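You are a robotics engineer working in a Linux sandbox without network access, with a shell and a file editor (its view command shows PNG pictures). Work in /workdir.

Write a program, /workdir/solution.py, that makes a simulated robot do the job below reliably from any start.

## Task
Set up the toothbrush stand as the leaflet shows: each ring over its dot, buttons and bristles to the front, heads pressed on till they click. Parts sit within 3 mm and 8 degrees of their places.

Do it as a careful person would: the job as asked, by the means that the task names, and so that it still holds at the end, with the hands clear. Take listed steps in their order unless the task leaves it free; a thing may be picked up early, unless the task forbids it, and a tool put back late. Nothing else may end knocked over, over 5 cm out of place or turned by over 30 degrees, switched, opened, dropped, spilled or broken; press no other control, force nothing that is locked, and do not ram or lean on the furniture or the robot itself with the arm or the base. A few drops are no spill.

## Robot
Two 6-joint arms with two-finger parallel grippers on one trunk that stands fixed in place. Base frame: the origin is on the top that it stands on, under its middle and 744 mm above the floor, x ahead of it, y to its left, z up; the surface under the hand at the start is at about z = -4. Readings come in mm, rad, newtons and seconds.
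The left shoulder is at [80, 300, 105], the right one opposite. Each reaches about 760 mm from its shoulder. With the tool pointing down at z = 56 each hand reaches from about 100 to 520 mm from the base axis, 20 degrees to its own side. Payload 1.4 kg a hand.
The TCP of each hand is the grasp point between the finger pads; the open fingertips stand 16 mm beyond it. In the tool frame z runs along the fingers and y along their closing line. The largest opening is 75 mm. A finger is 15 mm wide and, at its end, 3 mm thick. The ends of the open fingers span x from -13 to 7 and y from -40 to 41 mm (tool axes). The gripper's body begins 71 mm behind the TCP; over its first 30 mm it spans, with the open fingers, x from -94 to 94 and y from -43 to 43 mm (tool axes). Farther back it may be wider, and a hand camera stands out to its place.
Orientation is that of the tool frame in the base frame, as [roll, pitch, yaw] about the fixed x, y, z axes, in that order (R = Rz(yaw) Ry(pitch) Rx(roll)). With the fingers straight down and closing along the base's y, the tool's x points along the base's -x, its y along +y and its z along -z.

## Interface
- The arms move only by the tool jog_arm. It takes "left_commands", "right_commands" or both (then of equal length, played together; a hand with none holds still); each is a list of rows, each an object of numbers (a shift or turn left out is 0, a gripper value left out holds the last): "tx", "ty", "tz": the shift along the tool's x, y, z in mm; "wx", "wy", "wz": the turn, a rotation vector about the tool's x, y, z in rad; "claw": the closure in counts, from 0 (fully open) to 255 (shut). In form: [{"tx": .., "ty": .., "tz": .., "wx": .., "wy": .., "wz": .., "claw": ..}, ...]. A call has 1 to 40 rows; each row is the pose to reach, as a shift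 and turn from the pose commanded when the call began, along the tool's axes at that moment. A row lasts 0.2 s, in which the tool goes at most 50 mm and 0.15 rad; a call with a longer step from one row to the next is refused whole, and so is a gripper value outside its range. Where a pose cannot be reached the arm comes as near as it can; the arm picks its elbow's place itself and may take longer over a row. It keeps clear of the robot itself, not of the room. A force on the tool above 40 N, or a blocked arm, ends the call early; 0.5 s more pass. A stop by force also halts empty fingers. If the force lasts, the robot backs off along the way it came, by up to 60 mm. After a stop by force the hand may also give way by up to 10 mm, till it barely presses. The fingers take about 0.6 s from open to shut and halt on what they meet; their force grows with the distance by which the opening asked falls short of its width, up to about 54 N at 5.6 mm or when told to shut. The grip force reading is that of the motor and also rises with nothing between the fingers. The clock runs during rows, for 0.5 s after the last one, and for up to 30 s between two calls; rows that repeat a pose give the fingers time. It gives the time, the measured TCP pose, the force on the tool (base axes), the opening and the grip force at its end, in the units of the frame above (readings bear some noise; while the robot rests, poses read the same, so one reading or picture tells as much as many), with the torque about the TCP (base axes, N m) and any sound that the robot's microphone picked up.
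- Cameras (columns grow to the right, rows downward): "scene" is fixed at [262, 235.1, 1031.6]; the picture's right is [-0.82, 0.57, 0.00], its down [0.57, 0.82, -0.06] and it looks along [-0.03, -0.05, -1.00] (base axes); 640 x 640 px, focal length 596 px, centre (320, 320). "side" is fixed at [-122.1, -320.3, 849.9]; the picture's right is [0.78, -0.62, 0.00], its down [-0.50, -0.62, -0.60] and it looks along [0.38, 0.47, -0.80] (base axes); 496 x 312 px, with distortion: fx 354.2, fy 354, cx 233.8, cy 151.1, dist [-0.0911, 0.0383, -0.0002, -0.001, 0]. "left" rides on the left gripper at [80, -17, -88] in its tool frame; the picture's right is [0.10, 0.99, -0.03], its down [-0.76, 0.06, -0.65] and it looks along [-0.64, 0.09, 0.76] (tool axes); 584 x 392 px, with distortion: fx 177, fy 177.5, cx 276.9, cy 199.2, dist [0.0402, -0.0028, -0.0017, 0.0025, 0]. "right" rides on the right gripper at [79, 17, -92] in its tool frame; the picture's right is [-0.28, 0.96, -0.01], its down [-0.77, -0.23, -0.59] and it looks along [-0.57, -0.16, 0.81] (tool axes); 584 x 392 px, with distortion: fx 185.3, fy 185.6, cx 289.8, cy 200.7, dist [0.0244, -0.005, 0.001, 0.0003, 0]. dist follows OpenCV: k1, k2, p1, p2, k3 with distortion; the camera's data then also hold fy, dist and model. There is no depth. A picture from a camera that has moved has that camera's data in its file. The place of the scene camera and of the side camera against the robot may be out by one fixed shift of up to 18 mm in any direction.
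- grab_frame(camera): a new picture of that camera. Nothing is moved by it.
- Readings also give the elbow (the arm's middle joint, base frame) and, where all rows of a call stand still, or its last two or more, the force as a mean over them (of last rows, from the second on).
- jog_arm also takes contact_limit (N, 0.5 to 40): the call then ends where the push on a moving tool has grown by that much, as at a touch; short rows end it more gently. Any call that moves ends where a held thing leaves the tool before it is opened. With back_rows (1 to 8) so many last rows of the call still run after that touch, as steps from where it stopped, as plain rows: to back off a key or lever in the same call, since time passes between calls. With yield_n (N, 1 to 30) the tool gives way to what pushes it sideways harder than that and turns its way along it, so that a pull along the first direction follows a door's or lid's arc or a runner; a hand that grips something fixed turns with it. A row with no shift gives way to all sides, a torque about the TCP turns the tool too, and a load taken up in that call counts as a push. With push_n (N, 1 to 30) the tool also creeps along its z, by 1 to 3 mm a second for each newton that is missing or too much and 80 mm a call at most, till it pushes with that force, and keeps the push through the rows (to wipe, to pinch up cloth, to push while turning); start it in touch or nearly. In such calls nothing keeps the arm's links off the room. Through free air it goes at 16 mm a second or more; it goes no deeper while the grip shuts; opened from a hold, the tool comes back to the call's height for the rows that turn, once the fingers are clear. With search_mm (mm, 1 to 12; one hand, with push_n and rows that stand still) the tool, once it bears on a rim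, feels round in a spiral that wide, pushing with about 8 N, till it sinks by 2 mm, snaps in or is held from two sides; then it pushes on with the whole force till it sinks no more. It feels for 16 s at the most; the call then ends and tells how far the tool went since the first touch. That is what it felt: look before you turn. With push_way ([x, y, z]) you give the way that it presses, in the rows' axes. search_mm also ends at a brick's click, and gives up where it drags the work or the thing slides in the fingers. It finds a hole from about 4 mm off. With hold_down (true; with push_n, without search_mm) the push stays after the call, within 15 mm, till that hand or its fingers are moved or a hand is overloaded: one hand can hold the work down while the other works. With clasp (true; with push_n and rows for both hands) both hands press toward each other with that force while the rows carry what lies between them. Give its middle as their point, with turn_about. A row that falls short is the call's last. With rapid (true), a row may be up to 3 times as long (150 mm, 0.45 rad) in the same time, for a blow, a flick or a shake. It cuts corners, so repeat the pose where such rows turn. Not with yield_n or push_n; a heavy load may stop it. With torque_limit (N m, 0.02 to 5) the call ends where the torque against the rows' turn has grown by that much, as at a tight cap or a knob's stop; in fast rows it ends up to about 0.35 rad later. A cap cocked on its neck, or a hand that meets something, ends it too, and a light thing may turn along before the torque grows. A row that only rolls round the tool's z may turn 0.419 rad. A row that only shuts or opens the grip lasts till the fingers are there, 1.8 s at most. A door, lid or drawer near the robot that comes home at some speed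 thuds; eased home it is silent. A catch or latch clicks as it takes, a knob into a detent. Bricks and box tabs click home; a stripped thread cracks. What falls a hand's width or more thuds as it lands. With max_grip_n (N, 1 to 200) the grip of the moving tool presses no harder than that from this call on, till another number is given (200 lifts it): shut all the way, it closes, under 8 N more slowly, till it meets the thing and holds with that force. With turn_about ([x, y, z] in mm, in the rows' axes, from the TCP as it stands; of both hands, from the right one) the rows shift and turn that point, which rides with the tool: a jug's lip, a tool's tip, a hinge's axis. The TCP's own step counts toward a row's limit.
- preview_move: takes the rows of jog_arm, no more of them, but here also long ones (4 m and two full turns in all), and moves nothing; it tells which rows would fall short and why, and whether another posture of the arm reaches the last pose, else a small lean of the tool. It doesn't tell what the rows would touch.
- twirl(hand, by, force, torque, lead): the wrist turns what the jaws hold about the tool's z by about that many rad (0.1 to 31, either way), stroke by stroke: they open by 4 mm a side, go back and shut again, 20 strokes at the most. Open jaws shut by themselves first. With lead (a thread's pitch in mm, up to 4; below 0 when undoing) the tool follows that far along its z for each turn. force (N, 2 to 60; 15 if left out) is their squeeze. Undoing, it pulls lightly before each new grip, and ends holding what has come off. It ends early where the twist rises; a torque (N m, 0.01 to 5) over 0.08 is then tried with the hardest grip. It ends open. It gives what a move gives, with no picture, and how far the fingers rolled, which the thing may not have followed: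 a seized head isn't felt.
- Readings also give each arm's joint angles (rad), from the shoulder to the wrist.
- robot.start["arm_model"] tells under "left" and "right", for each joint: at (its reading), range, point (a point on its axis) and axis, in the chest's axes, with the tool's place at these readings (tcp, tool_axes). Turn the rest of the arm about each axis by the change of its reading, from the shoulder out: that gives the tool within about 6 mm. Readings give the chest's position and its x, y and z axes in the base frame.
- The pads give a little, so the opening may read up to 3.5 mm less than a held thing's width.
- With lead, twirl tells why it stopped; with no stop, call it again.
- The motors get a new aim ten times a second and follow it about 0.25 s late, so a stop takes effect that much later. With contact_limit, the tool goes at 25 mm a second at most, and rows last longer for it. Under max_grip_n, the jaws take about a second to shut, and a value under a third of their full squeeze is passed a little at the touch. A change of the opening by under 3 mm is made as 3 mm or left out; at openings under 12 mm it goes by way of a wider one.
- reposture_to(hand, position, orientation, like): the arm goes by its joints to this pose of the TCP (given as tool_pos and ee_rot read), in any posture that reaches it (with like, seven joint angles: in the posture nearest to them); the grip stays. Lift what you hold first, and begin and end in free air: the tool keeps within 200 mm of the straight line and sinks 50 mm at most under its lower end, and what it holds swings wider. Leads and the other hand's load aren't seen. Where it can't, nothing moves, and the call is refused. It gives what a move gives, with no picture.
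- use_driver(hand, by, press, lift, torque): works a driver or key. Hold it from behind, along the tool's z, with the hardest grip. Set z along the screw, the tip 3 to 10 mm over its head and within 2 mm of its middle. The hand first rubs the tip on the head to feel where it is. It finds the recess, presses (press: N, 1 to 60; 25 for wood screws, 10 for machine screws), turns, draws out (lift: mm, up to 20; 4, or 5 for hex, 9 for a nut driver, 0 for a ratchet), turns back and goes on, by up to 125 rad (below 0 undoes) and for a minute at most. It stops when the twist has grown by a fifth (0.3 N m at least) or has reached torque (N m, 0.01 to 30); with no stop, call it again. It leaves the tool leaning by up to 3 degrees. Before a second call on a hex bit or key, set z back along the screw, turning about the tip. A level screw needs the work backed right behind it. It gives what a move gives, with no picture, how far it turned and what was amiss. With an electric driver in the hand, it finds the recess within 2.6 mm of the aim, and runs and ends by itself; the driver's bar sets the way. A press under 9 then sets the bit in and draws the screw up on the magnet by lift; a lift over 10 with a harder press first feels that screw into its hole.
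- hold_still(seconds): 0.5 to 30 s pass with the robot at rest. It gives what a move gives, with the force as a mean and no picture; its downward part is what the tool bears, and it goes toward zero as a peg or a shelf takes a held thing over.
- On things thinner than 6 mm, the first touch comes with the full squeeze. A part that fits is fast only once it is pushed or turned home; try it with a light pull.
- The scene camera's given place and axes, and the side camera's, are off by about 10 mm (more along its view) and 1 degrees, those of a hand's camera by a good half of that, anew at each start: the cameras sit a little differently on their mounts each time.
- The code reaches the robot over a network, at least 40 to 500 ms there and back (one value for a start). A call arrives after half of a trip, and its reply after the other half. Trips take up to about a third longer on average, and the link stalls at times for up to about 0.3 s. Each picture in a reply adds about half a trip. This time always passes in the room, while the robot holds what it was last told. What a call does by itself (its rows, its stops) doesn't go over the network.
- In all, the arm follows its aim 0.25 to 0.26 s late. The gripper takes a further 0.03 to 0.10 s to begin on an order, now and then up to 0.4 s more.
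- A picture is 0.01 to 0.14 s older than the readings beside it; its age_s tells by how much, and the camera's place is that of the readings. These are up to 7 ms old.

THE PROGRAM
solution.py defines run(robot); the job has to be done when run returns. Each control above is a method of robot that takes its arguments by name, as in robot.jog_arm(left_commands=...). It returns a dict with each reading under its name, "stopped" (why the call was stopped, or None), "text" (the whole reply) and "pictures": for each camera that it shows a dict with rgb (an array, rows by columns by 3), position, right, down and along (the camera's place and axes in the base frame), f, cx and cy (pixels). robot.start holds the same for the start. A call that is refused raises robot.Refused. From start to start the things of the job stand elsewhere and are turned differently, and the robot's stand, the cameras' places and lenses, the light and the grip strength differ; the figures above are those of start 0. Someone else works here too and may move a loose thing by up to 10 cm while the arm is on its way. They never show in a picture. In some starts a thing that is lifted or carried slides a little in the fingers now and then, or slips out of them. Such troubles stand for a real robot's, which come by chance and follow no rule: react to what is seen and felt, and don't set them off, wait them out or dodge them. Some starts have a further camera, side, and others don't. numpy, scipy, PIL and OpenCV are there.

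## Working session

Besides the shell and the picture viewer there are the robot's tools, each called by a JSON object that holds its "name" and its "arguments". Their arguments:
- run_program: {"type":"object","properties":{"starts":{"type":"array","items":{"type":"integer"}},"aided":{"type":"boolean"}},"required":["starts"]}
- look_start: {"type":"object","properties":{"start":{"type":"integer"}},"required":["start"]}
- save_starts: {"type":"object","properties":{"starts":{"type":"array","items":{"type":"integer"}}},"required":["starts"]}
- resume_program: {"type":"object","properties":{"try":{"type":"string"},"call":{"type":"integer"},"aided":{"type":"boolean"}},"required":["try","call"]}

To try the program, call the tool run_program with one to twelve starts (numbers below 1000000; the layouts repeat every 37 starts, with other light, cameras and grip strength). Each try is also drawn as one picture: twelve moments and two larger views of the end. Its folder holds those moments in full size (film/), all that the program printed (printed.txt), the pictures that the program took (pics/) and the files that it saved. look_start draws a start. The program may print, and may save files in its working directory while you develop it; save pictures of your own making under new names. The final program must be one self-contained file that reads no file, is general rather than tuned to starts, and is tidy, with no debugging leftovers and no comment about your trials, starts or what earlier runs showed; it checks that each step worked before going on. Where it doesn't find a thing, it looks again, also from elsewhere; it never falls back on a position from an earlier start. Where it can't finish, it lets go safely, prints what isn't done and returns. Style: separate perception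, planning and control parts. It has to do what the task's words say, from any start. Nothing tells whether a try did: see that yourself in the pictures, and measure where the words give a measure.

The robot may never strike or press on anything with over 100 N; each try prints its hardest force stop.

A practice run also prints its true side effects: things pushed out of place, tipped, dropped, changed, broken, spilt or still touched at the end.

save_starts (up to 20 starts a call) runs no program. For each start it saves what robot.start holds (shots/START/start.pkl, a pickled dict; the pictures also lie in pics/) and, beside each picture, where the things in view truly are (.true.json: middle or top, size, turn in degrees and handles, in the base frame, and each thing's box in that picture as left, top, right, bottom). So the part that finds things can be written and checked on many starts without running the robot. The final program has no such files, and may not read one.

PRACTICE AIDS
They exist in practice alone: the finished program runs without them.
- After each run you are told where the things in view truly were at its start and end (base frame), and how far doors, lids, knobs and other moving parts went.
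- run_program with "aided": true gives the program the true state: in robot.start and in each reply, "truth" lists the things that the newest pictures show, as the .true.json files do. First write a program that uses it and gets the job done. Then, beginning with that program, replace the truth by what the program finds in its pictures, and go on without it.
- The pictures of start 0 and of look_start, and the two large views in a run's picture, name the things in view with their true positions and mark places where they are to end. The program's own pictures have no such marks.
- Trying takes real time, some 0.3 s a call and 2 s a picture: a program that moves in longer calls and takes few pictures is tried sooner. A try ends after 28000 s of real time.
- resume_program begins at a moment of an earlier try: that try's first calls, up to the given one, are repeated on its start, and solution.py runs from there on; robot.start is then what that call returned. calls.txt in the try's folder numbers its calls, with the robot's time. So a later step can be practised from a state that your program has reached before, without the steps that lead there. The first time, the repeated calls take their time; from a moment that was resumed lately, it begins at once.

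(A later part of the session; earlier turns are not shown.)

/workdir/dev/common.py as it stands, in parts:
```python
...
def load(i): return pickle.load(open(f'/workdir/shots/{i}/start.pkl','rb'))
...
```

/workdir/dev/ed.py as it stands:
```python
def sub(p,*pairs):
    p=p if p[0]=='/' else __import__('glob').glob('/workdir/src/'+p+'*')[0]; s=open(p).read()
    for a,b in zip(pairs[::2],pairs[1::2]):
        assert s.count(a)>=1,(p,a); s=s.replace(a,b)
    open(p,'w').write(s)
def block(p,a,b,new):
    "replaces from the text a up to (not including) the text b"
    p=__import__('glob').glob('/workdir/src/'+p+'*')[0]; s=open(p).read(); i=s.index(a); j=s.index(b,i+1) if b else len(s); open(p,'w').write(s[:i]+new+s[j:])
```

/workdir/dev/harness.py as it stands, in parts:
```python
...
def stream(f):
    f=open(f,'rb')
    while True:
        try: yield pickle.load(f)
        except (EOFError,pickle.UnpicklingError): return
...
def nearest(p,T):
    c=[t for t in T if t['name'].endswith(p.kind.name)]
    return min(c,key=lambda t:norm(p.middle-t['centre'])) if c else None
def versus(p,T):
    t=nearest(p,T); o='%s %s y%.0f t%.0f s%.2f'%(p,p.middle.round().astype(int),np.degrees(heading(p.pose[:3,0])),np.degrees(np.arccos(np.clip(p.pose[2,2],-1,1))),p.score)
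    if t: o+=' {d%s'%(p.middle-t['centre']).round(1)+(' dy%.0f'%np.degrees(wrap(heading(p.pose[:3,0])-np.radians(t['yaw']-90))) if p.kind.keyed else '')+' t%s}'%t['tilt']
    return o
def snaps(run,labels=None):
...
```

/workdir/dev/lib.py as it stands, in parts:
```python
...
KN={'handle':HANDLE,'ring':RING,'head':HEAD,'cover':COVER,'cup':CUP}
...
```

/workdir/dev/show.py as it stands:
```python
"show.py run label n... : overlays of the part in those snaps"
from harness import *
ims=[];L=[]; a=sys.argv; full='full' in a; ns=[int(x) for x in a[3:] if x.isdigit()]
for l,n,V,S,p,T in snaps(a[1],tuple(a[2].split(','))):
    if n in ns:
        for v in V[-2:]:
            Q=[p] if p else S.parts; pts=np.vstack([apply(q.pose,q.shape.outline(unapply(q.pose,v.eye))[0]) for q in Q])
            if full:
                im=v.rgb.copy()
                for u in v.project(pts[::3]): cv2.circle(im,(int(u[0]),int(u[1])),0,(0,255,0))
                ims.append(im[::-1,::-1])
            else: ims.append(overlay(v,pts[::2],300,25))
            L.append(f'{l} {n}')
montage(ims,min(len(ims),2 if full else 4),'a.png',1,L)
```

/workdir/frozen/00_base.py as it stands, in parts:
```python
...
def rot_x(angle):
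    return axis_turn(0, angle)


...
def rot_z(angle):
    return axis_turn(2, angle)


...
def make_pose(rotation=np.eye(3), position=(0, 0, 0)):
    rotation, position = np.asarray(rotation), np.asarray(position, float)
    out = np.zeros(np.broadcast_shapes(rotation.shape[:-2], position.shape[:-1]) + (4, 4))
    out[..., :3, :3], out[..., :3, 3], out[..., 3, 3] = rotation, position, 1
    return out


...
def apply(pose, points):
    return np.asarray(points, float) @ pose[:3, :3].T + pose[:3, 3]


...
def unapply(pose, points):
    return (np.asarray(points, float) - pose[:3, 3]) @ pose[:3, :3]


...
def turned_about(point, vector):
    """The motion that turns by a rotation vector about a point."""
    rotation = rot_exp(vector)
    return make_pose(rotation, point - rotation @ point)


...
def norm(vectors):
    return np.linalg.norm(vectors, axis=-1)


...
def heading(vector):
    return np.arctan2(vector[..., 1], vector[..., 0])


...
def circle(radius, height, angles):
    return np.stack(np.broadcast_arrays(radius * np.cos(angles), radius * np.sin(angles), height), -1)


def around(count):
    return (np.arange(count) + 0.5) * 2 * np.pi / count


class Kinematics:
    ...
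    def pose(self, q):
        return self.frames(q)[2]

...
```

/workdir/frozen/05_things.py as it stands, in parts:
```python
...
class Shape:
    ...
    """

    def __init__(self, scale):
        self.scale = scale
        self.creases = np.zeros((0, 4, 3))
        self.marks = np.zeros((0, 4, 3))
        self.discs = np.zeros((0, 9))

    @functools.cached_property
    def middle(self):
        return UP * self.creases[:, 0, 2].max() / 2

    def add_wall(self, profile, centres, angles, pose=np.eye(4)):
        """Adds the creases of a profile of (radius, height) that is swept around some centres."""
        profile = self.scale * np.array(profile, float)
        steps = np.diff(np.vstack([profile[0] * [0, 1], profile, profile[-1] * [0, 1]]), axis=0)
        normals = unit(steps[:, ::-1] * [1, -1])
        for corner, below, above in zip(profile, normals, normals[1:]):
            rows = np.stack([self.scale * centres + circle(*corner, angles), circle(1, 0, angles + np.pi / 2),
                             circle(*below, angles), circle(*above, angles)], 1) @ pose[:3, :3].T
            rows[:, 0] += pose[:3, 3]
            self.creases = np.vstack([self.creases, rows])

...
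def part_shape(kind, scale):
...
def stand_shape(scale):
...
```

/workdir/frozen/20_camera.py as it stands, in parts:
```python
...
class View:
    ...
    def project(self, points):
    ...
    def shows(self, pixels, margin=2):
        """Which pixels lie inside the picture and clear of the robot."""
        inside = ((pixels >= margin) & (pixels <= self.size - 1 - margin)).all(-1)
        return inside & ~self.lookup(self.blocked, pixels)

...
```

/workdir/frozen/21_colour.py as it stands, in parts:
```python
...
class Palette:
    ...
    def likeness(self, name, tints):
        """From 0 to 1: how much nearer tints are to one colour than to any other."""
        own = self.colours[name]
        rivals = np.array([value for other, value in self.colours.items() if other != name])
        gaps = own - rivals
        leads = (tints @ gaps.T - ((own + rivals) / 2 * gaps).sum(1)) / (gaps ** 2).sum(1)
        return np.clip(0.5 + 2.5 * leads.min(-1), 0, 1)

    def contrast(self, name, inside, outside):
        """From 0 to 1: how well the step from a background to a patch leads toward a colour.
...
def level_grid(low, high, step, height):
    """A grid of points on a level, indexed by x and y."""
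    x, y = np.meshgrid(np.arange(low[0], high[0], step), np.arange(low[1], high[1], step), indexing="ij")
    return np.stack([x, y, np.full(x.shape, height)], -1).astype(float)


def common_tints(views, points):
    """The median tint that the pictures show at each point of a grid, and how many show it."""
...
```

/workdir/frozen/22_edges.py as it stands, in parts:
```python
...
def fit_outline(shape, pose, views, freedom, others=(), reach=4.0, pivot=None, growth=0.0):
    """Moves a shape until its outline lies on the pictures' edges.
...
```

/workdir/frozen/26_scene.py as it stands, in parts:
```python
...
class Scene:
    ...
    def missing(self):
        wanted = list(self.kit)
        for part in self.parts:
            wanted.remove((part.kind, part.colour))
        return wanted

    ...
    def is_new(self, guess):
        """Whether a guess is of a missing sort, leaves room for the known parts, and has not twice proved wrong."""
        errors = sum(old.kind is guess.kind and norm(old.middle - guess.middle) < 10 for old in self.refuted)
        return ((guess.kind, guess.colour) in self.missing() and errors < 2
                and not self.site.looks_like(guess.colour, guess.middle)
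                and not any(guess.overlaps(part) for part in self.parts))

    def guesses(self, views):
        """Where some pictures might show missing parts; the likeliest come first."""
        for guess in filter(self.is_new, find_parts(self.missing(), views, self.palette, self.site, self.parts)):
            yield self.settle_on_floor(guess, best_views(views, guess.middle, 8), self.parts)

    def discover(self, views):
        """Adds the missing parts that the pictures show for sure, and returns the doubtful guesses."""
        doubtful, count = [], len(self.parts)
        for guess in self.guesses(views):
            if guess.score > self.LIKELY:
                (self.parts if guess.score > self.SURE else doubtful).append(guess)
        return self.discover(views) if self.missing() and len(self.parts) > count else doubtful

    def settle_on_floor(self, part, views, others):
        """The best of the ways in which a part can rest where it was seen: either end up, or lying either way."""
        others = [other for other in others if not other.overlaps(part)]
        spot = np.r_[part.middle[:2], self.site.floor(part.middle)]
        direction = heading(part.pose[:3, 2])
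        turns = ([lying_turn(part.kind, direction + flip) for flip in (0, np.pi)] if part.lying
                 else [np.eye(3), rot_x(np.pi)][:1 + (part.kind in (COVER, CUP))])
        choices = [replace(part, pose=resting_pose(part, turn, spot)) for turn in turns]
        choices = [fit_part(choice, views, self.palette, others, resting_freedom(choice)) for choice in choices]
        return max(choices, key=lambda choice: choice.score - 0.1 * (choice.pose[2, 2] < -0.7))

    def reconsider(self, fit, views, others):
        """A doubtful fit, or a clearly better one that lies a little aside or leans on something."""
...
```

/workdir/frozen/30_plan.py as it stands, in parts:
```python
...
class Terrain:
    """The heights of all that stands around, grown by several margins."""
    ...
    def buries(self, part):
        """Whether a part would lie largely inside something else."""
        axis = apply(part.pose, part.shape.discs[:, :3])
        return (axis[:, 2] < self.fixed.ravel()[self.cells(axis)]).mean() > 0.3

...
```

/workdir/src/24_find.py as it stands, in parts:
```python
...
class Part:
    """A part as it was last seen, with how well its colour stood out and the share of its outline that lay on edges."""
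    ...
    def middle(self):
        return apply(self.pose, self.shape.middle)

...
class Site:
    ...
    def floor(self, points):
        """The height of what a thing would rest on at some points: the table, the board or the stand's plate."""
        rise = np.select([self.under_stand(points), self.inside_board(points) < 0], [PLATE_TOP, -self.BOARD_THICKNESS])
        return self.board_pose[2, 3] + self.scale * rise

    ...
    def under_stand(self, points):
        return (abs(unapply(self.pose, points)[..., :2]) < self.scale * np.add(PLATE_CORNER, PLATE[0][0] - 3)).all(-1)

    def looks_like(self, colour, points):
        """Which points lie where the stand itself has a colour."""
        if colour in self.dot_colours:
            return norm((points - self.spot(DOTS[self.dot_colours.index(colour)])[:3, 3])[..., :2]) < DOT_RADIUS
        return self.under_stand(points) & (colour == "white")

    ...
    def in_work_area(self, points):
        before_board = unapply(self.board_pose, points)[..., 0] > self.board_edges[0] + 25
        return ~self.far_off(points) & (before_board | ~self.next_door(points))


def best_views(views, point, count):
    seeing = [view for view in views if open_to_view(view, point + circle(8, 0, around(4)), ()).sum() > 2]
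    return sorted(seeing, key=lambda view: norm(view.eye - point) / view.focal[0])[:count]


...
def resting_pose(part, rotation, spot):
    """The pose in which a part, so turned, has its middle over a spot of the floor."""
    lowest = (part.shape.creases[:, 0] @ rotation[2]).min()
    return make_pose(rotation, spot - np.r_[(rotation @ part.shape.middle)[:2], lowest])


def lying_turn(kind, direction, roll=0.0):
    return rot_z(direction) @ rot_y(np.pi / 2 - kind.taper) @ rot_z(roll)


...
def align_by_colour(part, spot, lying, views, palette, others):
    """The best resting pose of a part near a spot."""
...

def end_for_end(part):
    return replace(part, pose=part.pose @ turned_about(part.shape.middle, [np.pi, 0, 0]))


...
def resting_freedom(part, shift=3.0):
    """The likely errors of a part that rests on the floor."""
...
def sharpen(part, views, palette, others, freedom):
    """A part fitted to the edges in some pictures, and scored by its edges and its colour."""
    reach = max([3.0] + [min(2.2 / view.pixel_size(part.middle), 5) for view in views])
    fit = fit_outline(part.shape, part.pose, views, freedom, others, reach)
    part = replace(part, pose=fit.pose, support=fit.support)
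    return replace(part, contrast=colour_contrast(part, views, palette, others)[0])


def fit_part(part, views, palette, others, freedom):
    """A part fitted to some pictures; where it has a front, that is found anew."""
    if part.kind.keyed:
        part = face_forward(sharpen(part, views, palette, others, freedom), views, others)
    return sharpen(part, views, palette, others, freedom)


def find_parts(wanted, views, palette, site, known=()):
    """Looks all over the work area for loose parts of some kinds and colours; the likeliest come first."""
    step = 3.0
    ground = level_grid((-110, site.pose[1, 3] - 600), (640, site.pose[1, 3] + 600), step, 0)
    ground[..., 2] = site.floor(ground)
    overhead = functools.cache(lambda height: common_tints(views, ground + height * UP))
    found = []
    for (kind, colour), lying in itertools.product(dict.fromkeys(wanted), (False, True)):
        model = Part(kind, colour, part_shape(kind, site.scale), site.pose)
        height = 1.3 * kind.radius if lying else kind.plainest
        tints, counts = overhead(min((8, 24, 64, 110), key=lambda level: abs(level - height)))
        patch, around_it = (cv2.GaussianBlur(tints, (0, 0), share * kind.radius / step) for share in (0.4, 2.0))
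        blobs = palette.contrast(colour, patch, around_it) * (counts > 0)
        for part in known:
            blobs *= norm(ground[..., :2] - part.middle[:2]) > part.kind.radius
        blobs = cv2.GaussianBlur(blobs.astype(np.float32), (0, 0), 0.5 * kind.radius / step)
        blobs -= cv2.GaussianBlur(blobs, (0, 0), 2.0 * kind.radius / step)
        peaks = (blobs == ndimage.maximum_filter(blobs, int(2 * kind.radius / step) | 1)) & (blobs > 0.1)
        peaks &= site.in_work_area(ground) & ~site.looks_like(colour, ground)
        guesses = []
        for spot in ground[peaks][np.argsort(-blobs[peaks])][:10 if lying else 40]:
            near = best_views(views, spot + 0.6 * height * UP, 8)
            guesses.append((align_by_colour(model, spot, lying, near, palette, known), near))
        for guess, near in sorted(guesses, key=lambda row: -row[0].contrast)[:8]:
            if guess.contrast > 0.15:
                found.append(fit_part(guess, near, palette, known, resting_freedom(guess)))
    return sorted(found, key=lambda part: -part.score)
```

View /workdir/pics/a.png

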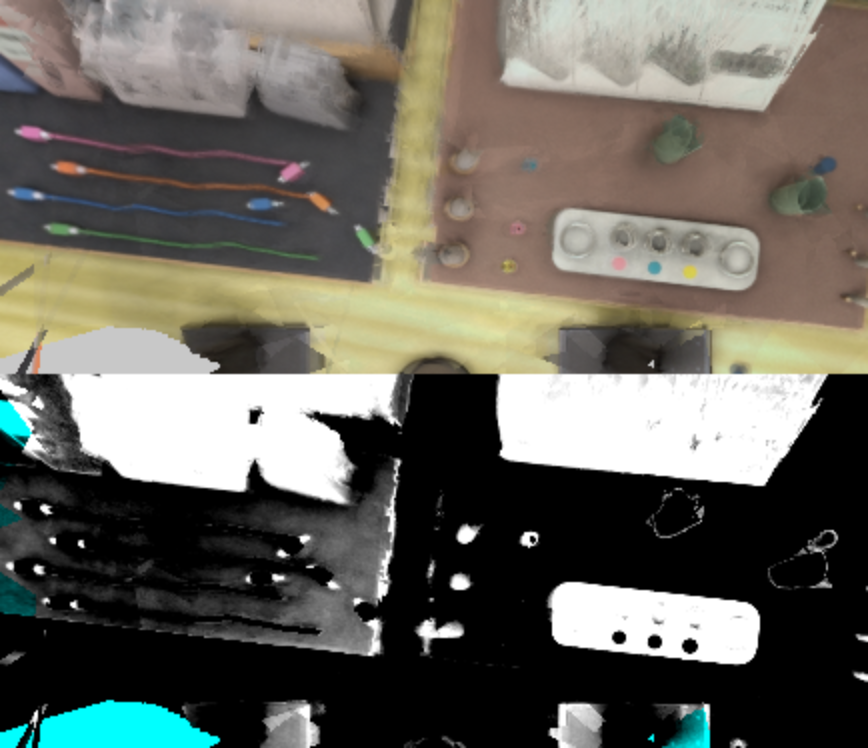

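```bash
cd /workdir/dev && cat > t82.py <<'E'
from harness import *
views,palette=pickle.load(open('/tmp/fs.pkl','rb'))
centre=np.array([226,-334]); near=best_views(views,np.r_[centre,18],14)
for scale in (.95,.97):
  for flip in (0,np.pi):
    for h in (-6,2,10):
        fit=fit_outline(stand_shape(scale), make_pose(rot_z(np.radians(-7) + flip), np.r_[centre, h]), near,np.diag([8, 8, 8, 0, 0, 0.05]), reach=7, growth=0.05)
        dots = apply(fit.pose, scale * fit.growth * (DOTS[:, None] + circle(4, 0, around(8)))); colours = np.median(common_tints(near, dots)[0], 1)
        if h==2: print(flip>0,round(fit.support,3),fit.pose[:3,3].round(1),colours.round(2).tolist(),np.array([palette.likeness(name, colours) for name in palette.DOT_COLOURS]).max(1).round(2))
import glob
for r in sorted(glob.glob('/workdir/runs/02[1-6]*')):
    for e in stream(r+'/snaps.pkl'):
        print(r[-11:],*[np.round(e['palette'].colours[k][:2].astype(float),2) for k in ('pink','teal','yellow','board','table')]); break
E
python t82.py | awk 'NR<5 || !s[substr($1,length($1)-1)]++'
```

```text
False 0.679 [ 225.2 -333.8    2.1] [[0.019999999552965164, -0.10000000149011612, -0.03999999910593033], [0.019999999552965164, -0.10000000149011612, -0.03999999910593033], [0.019999999552965164, -0.09000000357627869, -0.03999999910593033]] [0. 0. 0.]
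True 0.863 [ 225.4 -334.6    0.9] [[0.33000001311302185, 0.029999999329447746, -0.019999999552965164], [-0.6700000166893005, 0.07000000029802322, -0.029999999329447746], [0.05999999865889549, -0.9700000286102295, 0.0]] [0.46 1.   1.  ]
False 0.672 [ 225.2 -333.8    2. ] [[0.019999999552965164, -0.10000000149011612, -0.03999999910593033], [0.019999999552965164, -0.10000000149011612, -0.03999999910593033], [0.019999999552965164, -0.09000000357627869, -0.029999999329447746]] [0. 0. 0.]
True 0.861 [ 225.4 -334.6    0.9] [[0.33000001311302185, 0.029999999329447746, -0.019999999552965164], [-0.6700000166893005, 0.07000000029802322, -0.029999999329447746], [0.05999999865889549, -0.9700000286102295, 0.0]] [0.46 1.   1.  ]
/021_start2 [0.53 0.22] [-0.86 -0.04] [ 0.15 -0.9 ] [ 0.18 -0.06] [ 0.18 -0.13]
021_start20 [0.46 0.09] [-0.73  0.  ] [ 0.09 -1.03] [ 0.16 -0.13] [ 0.08 -0.42]
/021_start4 [0.56 0.22] [-0.85 -0.01] [ 0.2  -1.09] [ 0.16 -0.12] [ 0.15 -0.13]
/021_start9 [0.51 0.22] [-0.79 -0.02] [ 0.16 -0.92] [ 0.2  -0.23] [ 0.1  -0.44]
/024_start0 [0.51 0.07] [-0.81  0.08] [ 0.11 -1.23] [ 0.25 -0.12] [ 0.12 -0.44]
/024_start1 [0.48 0.22] [-0.71 -0.02] [ 0.18 -0.81] [ 0.18 -0.18] [ 0.15 -0.29]
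/024_start3 [0.51 0.28] [-0.8 -0.1] [ 0.18 -0.77] [ 0.18 -0.2 ] [ 0.16 -0.32]
/024_start5 [0.48 0.16] [-0.78  0.07] [ 0.14 -0.98] [ 0.23 -0.1 ] [ 0.22 -0.25]
/024_start6 [0.55 0.29] [-0.99 -0.1 ] [ 0.23 -1.06] [ 0.2  -0.26] [ 0.18 -0.11]
/024_start7 [0.54 0.23] [-0.87 -0.02] [ 0.2  -1.18] [ 0.16 -0.13] [ 0.16 -0.15]
026_start56 [0.48 0.17] [-0.73  0.02] [ 0.18 -1.  ] [ 0.18 -0.2 ] [ 0.11 -0.21]
```

```bash
cd /workdir/dev && cat > t83.py <<'E'
from harness import *
import glob,json,collections
R=collections.defaultdict(list)
for d in glob.glob('/workdir/shots/*'):
    T={}
    for f in glob.glob(d+'/pics/*.true.json'):
        j=json.load(open(f)); j=j if isinstance(j,list) else j.get('things',j)
        for t in j: T[t['name'],tuple(t.get('centre',t.get('top',())))]=t
    b=[t for t in T.values() if t['name'].endswith('work board')] or [t for t in T.values() if t['name'].endswith('brush stand')]
    s=[t for t in T.values() if t['name'].endswith('brush stand')]
    if not s: continue
    P=make_pose(rot_z(np.radians(s[0]['yaw']-90)),s[0]['centre'])
    for t in T.values():
        if 'centre' in t: R[' '.join(t['name'].split()[-2:]) if 'coupl' not in t['name'] and 'tube' not in t['name'] else t['name'].split()[-1]].append(np.r_[unapply(P,t['centre']),t.get('size',[0,0,0])])
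for k,v in R.items():
    v=np.array(v); print(k,len(v),'front',v[:,0].min().round(),v[:,0].max().round(),'right',v[:,1].min().round(),v[:,1].max().round(),'z',v[:,2].max().round(),'size',np.median(v[:,3:],0))
E
python t83.py; python show.py 026_start7 examine 179 full
```

```text
toothbrush handle 15 front -106.0 43.0 right -312.0 -292.0 z 56.0 size [ 26.  26. 147.]
pink ring 5 front -105.0 61.0 right -231.0 -183.0 z -14.0 size [21. 20.  9.]
brush cover 15 front -176.0 239.0 right 101.0 243.0 z -5.0 size [23. 23. 27.]
teal ring 5 front -46.0 56.0 right -236.0 -189.0 z -14.0 size [21. 20.  9.]
yellow ring 5 front -121.0 -5.0 right -226.0 -203.0 z -14.0 size [21. 20.  9.]
rinsing cup 10 front -204.0 156.0 right -200.0 203.0 z 19.0 size [52. 52. 75.]
brush head 15 front -111.0 46.0 right 262.0 318.0 z 16.0 size [15. 17. 70.]
pyjama shorts 4 front -41.0 -32.0 right 549.0 549.0 z 6.0 size [0. 0. 0.]
toothbrush stand 5 front 0.0 0.0 right 0.0 0.0 z 0.0 size [309.  95.  38.]
work board 1 front -157.0 -157.0 right -1.0 -1.0 z -16.0 size [666. 500.  21.]
```

View /workdir/pics/a.png

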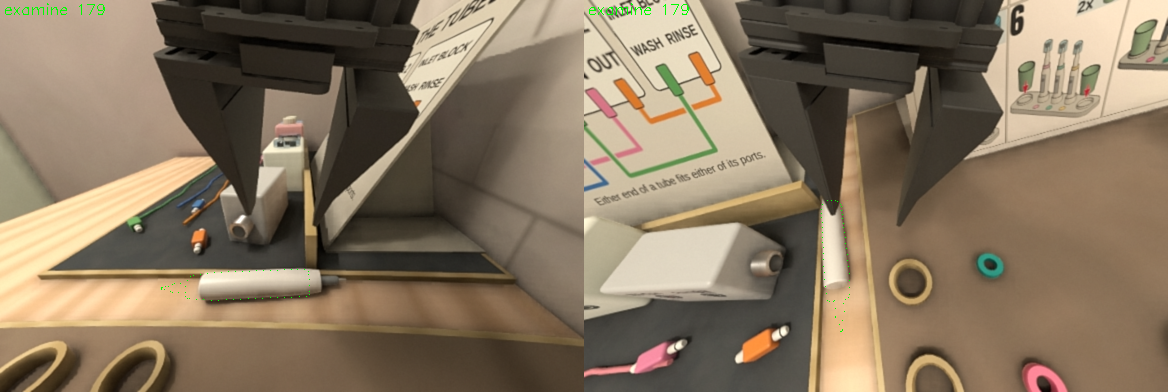

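```bash
cd /workdir/dev && cat > t84.py <<'E'
from harness import *
run=sys.argv[1]; P=np.array(eval(sys.argv[2]),float); ims=[]; c=0
for l,n,V,S,p,T in snaps(run,'search'):
    if n<int(sys.argv[3]): continue
    seen=[v for v in V[-2:] if v.shows(v.project(P))]
    if not seen: continue
    G=find_parts(S.missing(),V,S.palette,S.site,S.parts); g=[x for x in G if norm(x.middle-P)<35]
    print(n,len(seen),[str(m[0].name) for m in S.missing()],[(versus(x,[]),S.is_new(x)) for x in g[:2]],S.site.under_stand(P))
    for v in seen:
        q=v.project(P).astype(int); im=cv2.copyMakeBorder(v.rgb[...,::-1].copy(),50,50,50,50,0)[q[1]:q[1]+100,q[0]:q[0]+100]; ims.append(cv2.resize(im,None,fx=3,fy=3,interpolation=cv2.INTER_CUBIC))
    c+=1
    if c>3: break
cv2.imwrite('../pics/a.png',np.hstack(ims[:4]))
E
python t84.py 026_start4 299,-99,15 360; grep "search\|guess" ../runs/026_start4/log.txt | awk '$1>360 && $1<470' | cut -c1-60 | tr '\n' ';' | cut -c1-1500
```

```text
369 2 ['head'] [] False
380 2 ['head'] [] False
415 1 ['head'] [] False
435 1 ['head'] [] False
369 search [281. -43.  36.];369    guess white head [-56  68  29] y20 t98 s0.65 {d[-338.;380 search [281. -43.  36.];380    guess white head [-56  68  29] y20 t98 s0.65 {d[-338.;388    guess white head [ 310 -387    9] y-136 t90 s0.59 {d[;393 search [281. 117.  36.];393    guess white head [ 100 -402    8] y-180 t89 s0.60 {d[;403    guess white head [ 310 -387    9] y-136 t90 s0.59 {d[;415 search [441. -43.  19.];415    guess white head [ 100 -402    8] y-180 t89 s0.60 {d[;423    guess white head [ 328 -408    9] y-135 t90 s0.57 {d[;435 search [ 121. -203.   11.];435    guess white head [ 251 -208   52] y150 t14 s0.65 {d[-;449 search [121. 117.  11.];456 search [ 441. -203.   19.];462 search [441. 117.  19.];462    guess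 white head [625 454   8] y-95 t89 s0.63 {d[ 343;
```

View /workdir/pics/a.png

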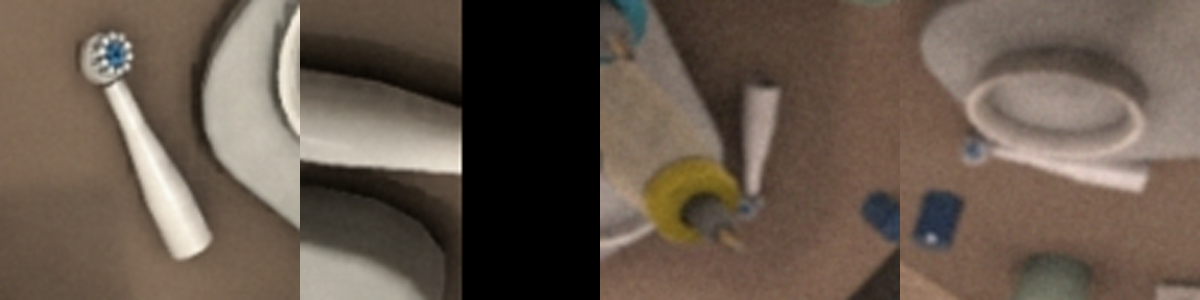

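```bash
cd /workdir && for f in runs/02[0-6]*/log.txt; do grep -B12 "PRINT.*\(left the tool\|slipped\)" $f | awk -v f=${f:5:11} '/lifted/{l=$1; p=$5" "$6$7$8$9} /PRINT.*(left the tool|slipped)/{match($0,/row [0-9]+/); print f,l,$1,p,substr($0,RSTART,RLENGTH)}'; done; ls runs | tr '\n' ' ' | cut -c1-900; cat dev/t74.py
```

```text
021_start2/ 810 812 [140 -9622]y0t1 row 10
021_start4/  1834  row 7
021_start9/  191  row 8
024_start0/ 304 306 [ 355-20765]y105 row 10
024_start0/ 725 731 [ 234-13740]y64 row 5
024_start1/ 392 394 [150 36224]y-0t0 row 5
024_start7/ 545 547 [394 16358]y0t0 row 23
025_start2/ 553 555 [ 369-12414]y0 row 18
025_start7/ 222 224 [315 39111]y0t0 row 13
025_start9/ 475 477 [ 335-14217]y0 row 19
026_start4/ 127 129 handle [269348108]y-137 row 8
026_start4/ 362 364 head [181-20469] row 16
026_start7/ 126 128 handle [305464110]y-124 row 6
003_start0 004_start0 005_start0 005_start2 006_start0 007_start0 008_start0 009_start0 010_start0 011_start1 011_start13 011_start3 012_start1 012_start12 012_start19 012_start2 012_start20 012_start21 012_start23 012_start24 012_start30 012_start4 012_start5 012_start9 013_start4 014_start4 015_start4 015_start5 016_start4 017_start4 018_start1 018_start2 018_start20 018_start4 018_start5 018_start9 019_start1 020_start1 020_start23 021_start2 021_start20 021_start4 021_start9 022_start2 022_start4 023_start2 023_start4 024_start0 024_start1 024_start3 024_start5 024_start6 024_start7 025_start0 025_start2 025_start3 025_start4 025_start7 025_start9 026_start2 026_start4 026_start50 026_start56 026_start7 026_start9 
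from harness import *
for run in sys.argv[1:]:
  cl=None; c=0
  for l,n,V,S,p,T in snaps(run,('survey','search')):
    if l=='survey': cl=S.clutter; continue
    S.clutter=cl; c+=1
    if c>9: break
    for q in S.parts: q.kind=KN[q.kind.name]
    ter=Terrain(S); t0=time.time(); o=[]
    for g in S.guesses(V):
        if g.score<.12 or ter.buries(g): continue
        h=S.reconsider(g,best_views(V,g.middle,6),S.parts); t=nearest(h,T); d=norm(h.middle-t['centre']) if t else 999
        if h.score>.25 or d<30: o.append('%s %.2f>%.2f %s%s'%(g.kind.name[:2],g.score,h.score,'d%.0f T%d'%(d,t['tilt']) if d<50 else h.middle[:2].round().astype(int),'B'*int(ter.buries(h))))
    print(run[1:3]+run[-1:],n,len(V),'%.0fs'%(time.time()-t0),' | '.join(o))
```

```bash
cd /workdir/dev && python - <<'E'
from ed import *
sub('05','''    def add_wall(''','''    @functools.cached_property
    def bulk(self):
        """The point of the axis around which most of the thing lies."""
        return UP * np.average(self.discs[:, 2], weights=self.discs[:, 6] ** 2 * self.discs[:, 8])

    def add_wall(''')
sub('24','''turned_about(part.shape.middle, [np.pi, 0, 0]))''','''turned_about(pivot, [np.pi, 0, 0]))''','''def end_for_end(part):
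''','''def end_for_end(part):
    pivot = part.shape.bulk if part.kind is HANDLE else part.shape.middle
''')
block('24','def find_parts(',None,'''def find_blobs(kind, colour, palette, tints, background, step):
    """On a grid, how much each point is the very middle of a patch of a colour against a background."""
    patch = cv2.GaussianBlur(tints, (0, 0), 0.4 * kind.radius / step)
    blobs = cv2.GaussianBlur(np.float32(palette.contrast(colour, patch, background)), (0, 0), 0.5 * kind.radius / step)
    blobs -= cv2.GaussianBlur(blobs, (0, 0), 2.0 * kind.radius / step)
    return blobs * (blobs == ndimage.maximum_filter(blobs, int(2 * kind.radius / step) | 1))


def find_parts(wanted, views, palette, site, known, ground, earlier=()):
    """Looks over a grid of the floor for loose parts of some kinds and colours; the likeliest come first.

    They may stand out from their surroundings, or from what earlier pictures show there.
    """
    step, found = ground[1, 0, 0] - ground[0, 0, 0], []
    ground = np.dstack([ground[..., :2], site.floor(ground)])
    overhead = functools.cache(lambda level: [common_tints(group, ground + level * UP) for group in (views, earlier) if group])
    free = np.all([site.in_work_area(ground)]
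                  + [norm(ground[..., :2] - part.middle[:2]) > part.kind.radius for part in known], 0)
    for (kind, colour), lying in itertools.product(dict.fromkeys(wanted), (False, True)):
        model = Part(kind, colour, part_shape(kind, site.scale), site.pose)
        height = 1.3 * kind.radius if lying else kind.plainest
        (tints, counts), *before = overhead(min((8, 24, 64, 110), key=lambda level: abs(level - height)))
        backgrounds = [cv2.GaussianBlur(tints, (0, 0), 2.0 * kind.radius / step)]
        backgrounds += [cv2.GaussianBlur(old, (0, 0), 0.4 * kind.radius / step) for old, _ in before]
        guesses = []
        for background in backgrounds:
            blobs = find_blobs(kind, colour, palette, np.where(counts[..., None] > 0, tints, background), background, step)
            peaks = (blobs > 0.1) & free & ~site.looks_like(colour, ground)
            for spot in ground[peaks][np.argsort(-blobs[peaks])][:10 if lying else 40]:
                near = best_views(views, spot + 0.6 * height * UP, 8)
                guesses.append((align_by_colour(model, spot, lying, near, palette, known), near))
        for guess, near in sorted(guesses, key=lambda row: -row[0].contrast)[:8]:
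            if guess.contrast > 0.15:
                found.append(fit_part(guess, near, palette, known, resting_freedom(guess)))
    return sorted(found, key=lambda part: -part.score)
''')
block('26','    def guesses(','    def discover(','''    def guesses(self, views, ground, earlier=()):
        """Where, over a grid of the floor, some pictures might show missing parts; the likeliest come first."""
        found = find_parts(self.missing(), views, self.palette, self.site, self.parts, ground, earlier)
        for guess in filter(self.is_new, found):
            yield self.settle_on_floor(guess, best_views(views, guess.middle, 8), self.parts)

''')
sub('26','''        for guess in self.guesses(views):
''','''        middle = self.site.pose[1, 3]
        for guess in self.guesses(views, level_grid((-110, middle - 600), (640, middle + 600), 3, 0)):
''','''        direction = heading(part.pose[:3, 2])
        turns = ([lying_turn(part.kind, direction + flip) for flip in (0, np.pi)] if part.lying
                 else [np.eye(3), rot_x(np.pi)][:1 + (part.kind in (COVER, CUP))])
        choices = [replace(part, pose=resting_pose(part, turn, spot)) for turn in turns]
        choices = [fit_part(choice, views, self.palette, others, resting_freedom(choice)) for choice in choices]
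''','''        choices = []
        for way in (part, end_for_end(part))[:1 + (part.lying or part.kind in (COVER, CUP))]:
            axis = way.pose[:3, 2]
            turn = lying_turn(way.kind, heading(axis)) if way.lying else rot_x(np.pi * (axis[2] < 0))
            way = replace(way, pose=resting_pose(way, turn, np.r_[way.middle[:2], self.site.floor(way.middle)]))
            choices.append(fit_part(way, views, self.palette, others, resting_freedom(way)))
''','''        spot = np.r_[part.middle[:2], self.site.floor(part.middle)]
''','')
E
cat > t74.py <<'E'
from harness import *
import re
for run in sys.argv[1:]:
  cl=None; c=0; last=0; spots={int(l.split()[0]):np.array(re.findall(r'-?\d+\.',l[l.index('['):]),float) for l in open(f'/workdir/runs/{run}/log.txt') if ' search ' in l[:14]}
  for l,n,V,S,p,T in snaps(run,('survey','search')):
    if l=='survey': cl=S.clutter; OV=V; continue
    S.clutter=cl; c=1 if len(V)==2 else c+1
    if c>3: continue
    for q in S.parts: q.kind=KN[q.kind.name]
    ter=Terrain(S); t0=time.time(); o=[]; s=spots[n]
    lost=[t for t in T if 'yaw' in t and any(t['name'].endswith(k.name) for k,_ in S.missing()) and min(norm(q.middle-t['centre']) for q in S.parts)>15]
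    for g in S.guesses(V,level_grid(s[:2]-150,s[:2]+150,2.5,0),OV):
        if g.score<.1: continue
        h=S.reconsider(g,best_views(V,g.middle,4),S.parts); t=nearest(h,T); d=norm(h.middle-t['centre']) if t else 999
        old=sharpen(h,best_views(OV,h.middle,8),S.palette,[],2*np.eye(6,3)).score
        if (h.score>.3 or d<30) and not any(norm(h.middle-x[1])<3 for x in o): o.append(('%s %.2f>%.2f o%.2f %s%s'%(g.kind.name[:2],g.score,h.score,old,'d%.0f T%d/%d'%(d,t['tilt'],np.degrees(np.arccos(h.pose[2,2]))) if d<50 else h.middle[:2].round().astype(int),'B'*int(ter.buries(h))),h.middle))
    print(run[1:3]+run[-1:],n,len(V),'%.0fs'%(time.time()-t0),[(t['name'].split()[-1][:2],int(norm(s[:2]-t['centre'][:2]))) for t in lost],' | '.join(x[0] for x in o))
E
(python t74.py 026_start4 024_start0 024_start7 021_start2 > /tmp/a.txt 2>&1 & python t74.py 026_start7 025_start4 023_start4 025_start7 024_start1 021_start9 025_start9 > /tmp/b.txt 2>&1; wait); cat /tmp/a.txt /tmp/b.txt | grep -v "\[\] $" | cut -c1-170
```

```text
264 134 2 10s [('ha', 17)] ha 0.77>0.77 o0.07 d1 T0/0 | ha 0.34>0.55 o0.14 [275 229] | ha 0.34>0.34 o0.07 [462 358] | ha 0.23>0.34 o0.05 [235 196] | ha 0.31>0.31 o0.13 [2
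264 369 2 8s [('he', 58)] he 0.80>0.80 o0.00 d2 T92/88 | he 0.50>0.50 o0.00 [183 -74] | he 0.36>0.36 o0.00 [188 -56] | he 0.23>0.36 o0.06 [179 -43] | he 0.36>0.36 o0.15 [
264 380 4 14s [('he', 58)] he 0.70>0.70 o0.00 d1 T92/90 | he 0.35>0.35 o0.00 [184  48]
264 393 6 20s [('he', 216)] he 0.35>0.35 o0.21 [284 209] | he 0.33>0.33 o0.16 [297 203] | he 0.32>0.32 o0.25 [296 199]
240 311 2 7s [('he', 21)] he 0.84>0.84 o0.00 d4 T88/88 | he 0.44>0.44 o0.00 [213  53] | he 0.41>0.41 o0.00 [337 105] | he 0.22>0.59 o0.17 d9 T0/0 | he 0.22>0.79 o0.00 d34
240 448 2 10s [('he', 71)] he 0.53>0.53 o0.00 d4 T92/87 | he 0.56>0.73 o0.00 d3 T92/85 | he 0.52>0.61 o0.00 [266 260] | he 0.55>0.55 o0.00 d8 T92/91 | he 0.45>0.53 o0.00 
240 478 2 7s [('he', 17)] he 0.82>0.82 o0.00 d3 T92/89 | he 0.23>0.63 o0.07 [214  27]
240 737 2 10s [('he', 50)] he 0.78>0.78 o0.00 d2 T92/90 | he 0.32>0.47 o0.00 [208 -36]
247 250 2 2s [('ri', 80)] ri 0.84>0.84 o0.00 d2 T0/0 | ri 0.39>0.44 o0.00 d7 T0/90 | ri 0.49>0.49 o0.00 d8 T0/89
247 383 2 5s [('he', 3)] 
247 493 2 12s [('he', 13), ('he', 55)] he 0.49>0.49 o0.00 [396 280] | he 0.39>0.39 o0.00 d34 T89/90 | he 0.39>0.79 o0.00 d3 T89/88 | he 0.36>0.41 o0.00 d12 T89/90 | he 0.
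247 552 2 2s [('cu', 83)] cu 0.91>0.91 o0.00 d2 T86/86 | cu 0.29>0.29 o0.00 d24 T86/0
212 290 2 7s [] ha 0.23>0.77 o0.76 d2 T0/0 | ha 0.14>0.77 o0.00 d1 T91/91
212 294 4 7s [] ha 0.21>0.81 o0.76 d2 T0/0
212 298 6 11s [] ha 0.54>0.54 o0.00 [244 214]
212 450 4 7s [] ha 0.29>0.48 o0.00 [304 211]
212 638 2 2s [('ri', 69), ('ri', 20)] ri 0.77>0.77 o0.00 d2 T0/0 | ri 0.55>0.55 o0.00 d8 T0/89
212 657 2 2s [('ri', 16)] ri 0.82>0.82 o0.00 d2 T0/0 | ri 0.48>0.48 o0.00 d8 T0/90 | ri 0.37>0.61 o0.04 d6 T0/63
212 817 2 2s [('co', 20)] co 0.84>0.84 o0.01 d2 T90/90
267 133 2 8s [('ha', 117)] ha 0.76>0.76 o0.14 d2 T91/91 | ha 0.43>0.43 o0.12 [449 363]B | ha 0.42>0.42 o0.07 [450 386]B | ha 0.26>0.30 o0.11 [451 349] | ha 0.30>0.40 o0.1
254 209 2 9s [('ha', 23)] ha 0.33>0.33 o0.00 [392 193] | ha 0.36>0.36 o0.21 [262 208]
254 264 2 16s [('ha', 228)] ha 0.38>0.38 o0.16 [587 295]B | ha 0.43>0.68 o0.00 [619 288]B | ha 0.27>0.37 o0.17 [542 246]B | ha 0.38>0.38 o0.30 [512 150]B | ha 0.36>0.41 o
254 285 4 25s [('ha', 228)] ha 0.43>0.68 o0.00 [619 288]B | ha 0.25>0.34 o0.20 [539 267]B | ha 0.41>0.41 o0.12 [579 295]B | ha 0.36>0.36 o0.17 [566 287]B | ha 0.37>0.37 o
254 297 6 20s [('ha', 74)] ha 0.35>0.35 o0.35 [514 161]B | ha 0.39>0.39 o0.13 [225 184] | ha 0.33>0.33 o0.33 [511 156]B | ha 0.30>0.30 o0.25 [514 171]B
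254 487 2 8s [('ha', 70)] ha 0.26>0.47 o0.00 [161  22] | ha 0.20>0.41 o0.00 [324  28]
254 502 4 18s [('ha', 70)] ha 0.21>0.37 o0.08 [335 169] | ha 0.18>0.32 o0.14 [385 -16] | ha 0.16>0.41 o0.10 [344 125] | ha 0.18>0.31 o0.04 [327  24] | ha 0.18>0.28 o0.09 
254 541 6 10s [('ha', 193)] ha 0.49>0.49 o0.19 [ 7 44]B | ha 0.38>0.64 o0.00 [17 39] | ha 0.31>0.31 o0.11 [ 21 -59]B | ha 0.18>0.47 o0.00 [162  27]
254 1062 2 2s [('ri', 91)] ri 0.80>0.80 o0.02 d1 T0/0 | ri 0.44>0.51 o0.02 d8 T0/88
257 229 2 3s [('ri', 23)] ri 0.94>0.94 o0.00 d1 T0/0 | ri 0.42>0.42 o0.00 [208 152] | ri 0.42>0.46 o0.00 d6 T0/89
257 635 2 6s [('co', 29)] co 0.80>0.80 o0.00 d0 T0/0 | co 0.46>0.79 o0.13 [ 282 -320]B | co 0.36>0.36 o0.00 d3 T0/89 | co 0.34>0.34 o0.30 [ 291 -313]B | co 0.24>0.34 o0.0
257 817 2 1s [('cu', 93)] cu 0.70>0.70 o0.00 d21 T180/86 | cu 0.94>0.94 o0.00 d1 T180/180
257 914 2 2s [('cu', 83)] cu 0.55>0.79 o0.00 d7 T104/105 | cu 0.36>0.36 o0.00 d20 T104/0
257 927 4 4s [('cu', 83)] cu 0.24>0.83 o0.00 d1 T104/103
257 931 6 4s [('cu', 99)] cu 0.18>0.83 o0.00 d1 T104/103
257 1075 2 1s [('cu', 114)] cu 0.66>0.66 o0.00 d8 T104/85
257 1079 4 2s [('cu', 114)] cu 0.21>0.29 o0.00 d25 T104/85 | cu 0.22>0.54 o0.00 d15 T104/85
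257 1083 6 4s [('cu', 106)] cu 0.43>0.60 o0.00 d1 T104/104 | cu 0.44>0.44 o0.00 d8 T104/85 | cu 0.14>0.14 o0.00 d17 T104/0
257 1260 2 1s [('cu', 114)] 
257 1265 4 3s [('cu', 114)] cu 0.33>0.64 o0.00 d8 T104/100
257 1270 6 6s [('cu', 106)] cu 0.30>0.79 o0.00 d2 T104/103 | cu 0.31>0.48 o0.00 d8 T104/105 | cu 0.37>0.37 o0.00 [22 27]B
241 399 2 2s [('ri', 31)] ri 0.93>0.93 o0.00 d3 T0/0 | ri 0.41>0.45 o0.00 d7 T0/89
219 196 2 11s [('ha', 101)] ha 0.43>0.43 o0.00 d14 T107/91 | ha 0.39>0.39 o0.00 [214   3] | ha 0.36>0.73 o0.00 d3 T107/106 | ha 0.31>0.31 o0.00 [203  36] | ha 0.24>0.37 o
219 209 4 13s [('ha', 101)] ha 0.16>0.73 o0.00 d2 T107/107 | ha 0.11>0.56 o0.00 d28 T0/15
219 282 2 13s [('ha', 352), ('ha', 71)] ha 0.48>0.89 o0.00 d3 T94/94B | ha 0.30>0.55 o0.11 [489 348]B | ha 0.30>0.30 o0.19 [256 417] | ha 0.33>0.33 o0.18 [283 417] | ha 0
219 298 2 9s [('ha', 585), ('ha', 208)] ha 0.34>0.34 o0.20 [516 309]B | ha 0.33>0.33 o0.10 [479 365] | ha 0.29>0.49 o0.18 [601 707]B | ha 0.26>0.43 o0.18 [566 668]B | ha 
219 310 4 11s [('ha', 585), ('ha', 208)] ha 0.15>0.30 o0.13 [451 460] | ha 0.26>0.58 o0.19 [501 342]
219 338 6 19s [('ha', 481), ('ha', 224)] ha 0.39>0.39 o0.33 [500 237]B | ha 0.36>0.36 o0.21 [571 225]B | ha 0.23>0.40 o0.33 [500 298]B | ha 0.32>0.32 o0.20 [497 308] | ha
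219 668 2 1s [('cu', 293)] cu 0.11>0.33 o0.04 [263  40]
259 130 2 2s [('ri', 77)] ri 0.91>0.91 o0.00 d4 T0/0 | ri 0.61>0.61 o0.00 d9 T0/89
259 482 2 3s [('co', 117)] co 0.71>0.71 o0.00 d5 T90/90 | co 0.36>0.41 o0.00 d6 T90/180
259 685 2 5s [('cu', 17)] cu 0.75>0.75 o0.05 d3 T0/0 | cu 0.40>0.44 o0.09 [537  18]B | cu 0.20>0.20 o0.00 d21 T0/87
259 866 2 2s [('cu', 181)] cu 0.93>0.93 o0.00 d4 T86/86 | cu 0.23>0.30 o0.00 d6 T86/85
```

```bash
cd /workdir/dev && cat > t84.py <<'E'
"t84.py run:n ... crops of lost things in search snaps"
from harness import *
ims=[]
for a in sys.argv[1:]:
  run,N=a.split(':')
  for l,n,V,S,p,T in snaps(run,'search'):
    if n!=int(N): continue
    lost=[t for t in T if 'yaw' in t and any(t['name'].endswith(k.name) for k,_ in S.missing()) and min(norm(q.middle-t['centre']) for q in S.parts)>15]
    for t in lost[:1]:
        P=np.array(t['centre'],float); print(a,t['name'],P,t['tilt'],unapply(S.site.pose,P).round())
        for v in best_views(V,P,1):
            q=v.project(P).astype(int); im=cv2.copyMakeBorder(v.rgb[...,::-1].copy(),90,90,90,90,0)[q[1]:q[1]+180,q[0]:q[0]+180]; ims.append(cv2.resize(im,None,fx=1.7,fy=1.7,interpolation=cv2.INTER_CUBIC))
    break
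cv2.imwrite('../pics/a.png',np.hstack(ims))
E
python t84.py 025_start4:209 025_start4:297 025_start4:487 024_start7:383
```

```text
025_start4:209 toothbrush handle [287. 121.  56.] 74 [-12. -70.  47.]
025_start4:297 toothbrush handle [287. 121.  56.] 74 [-12. -70.  47.]
025_start4:487 toothbrush handle [287. 121.  56.] 74 [-12. -70.  47.]
024_start7:383 brush head [238. 155. 201.] 14 [ -6.  -9. 194.]
```

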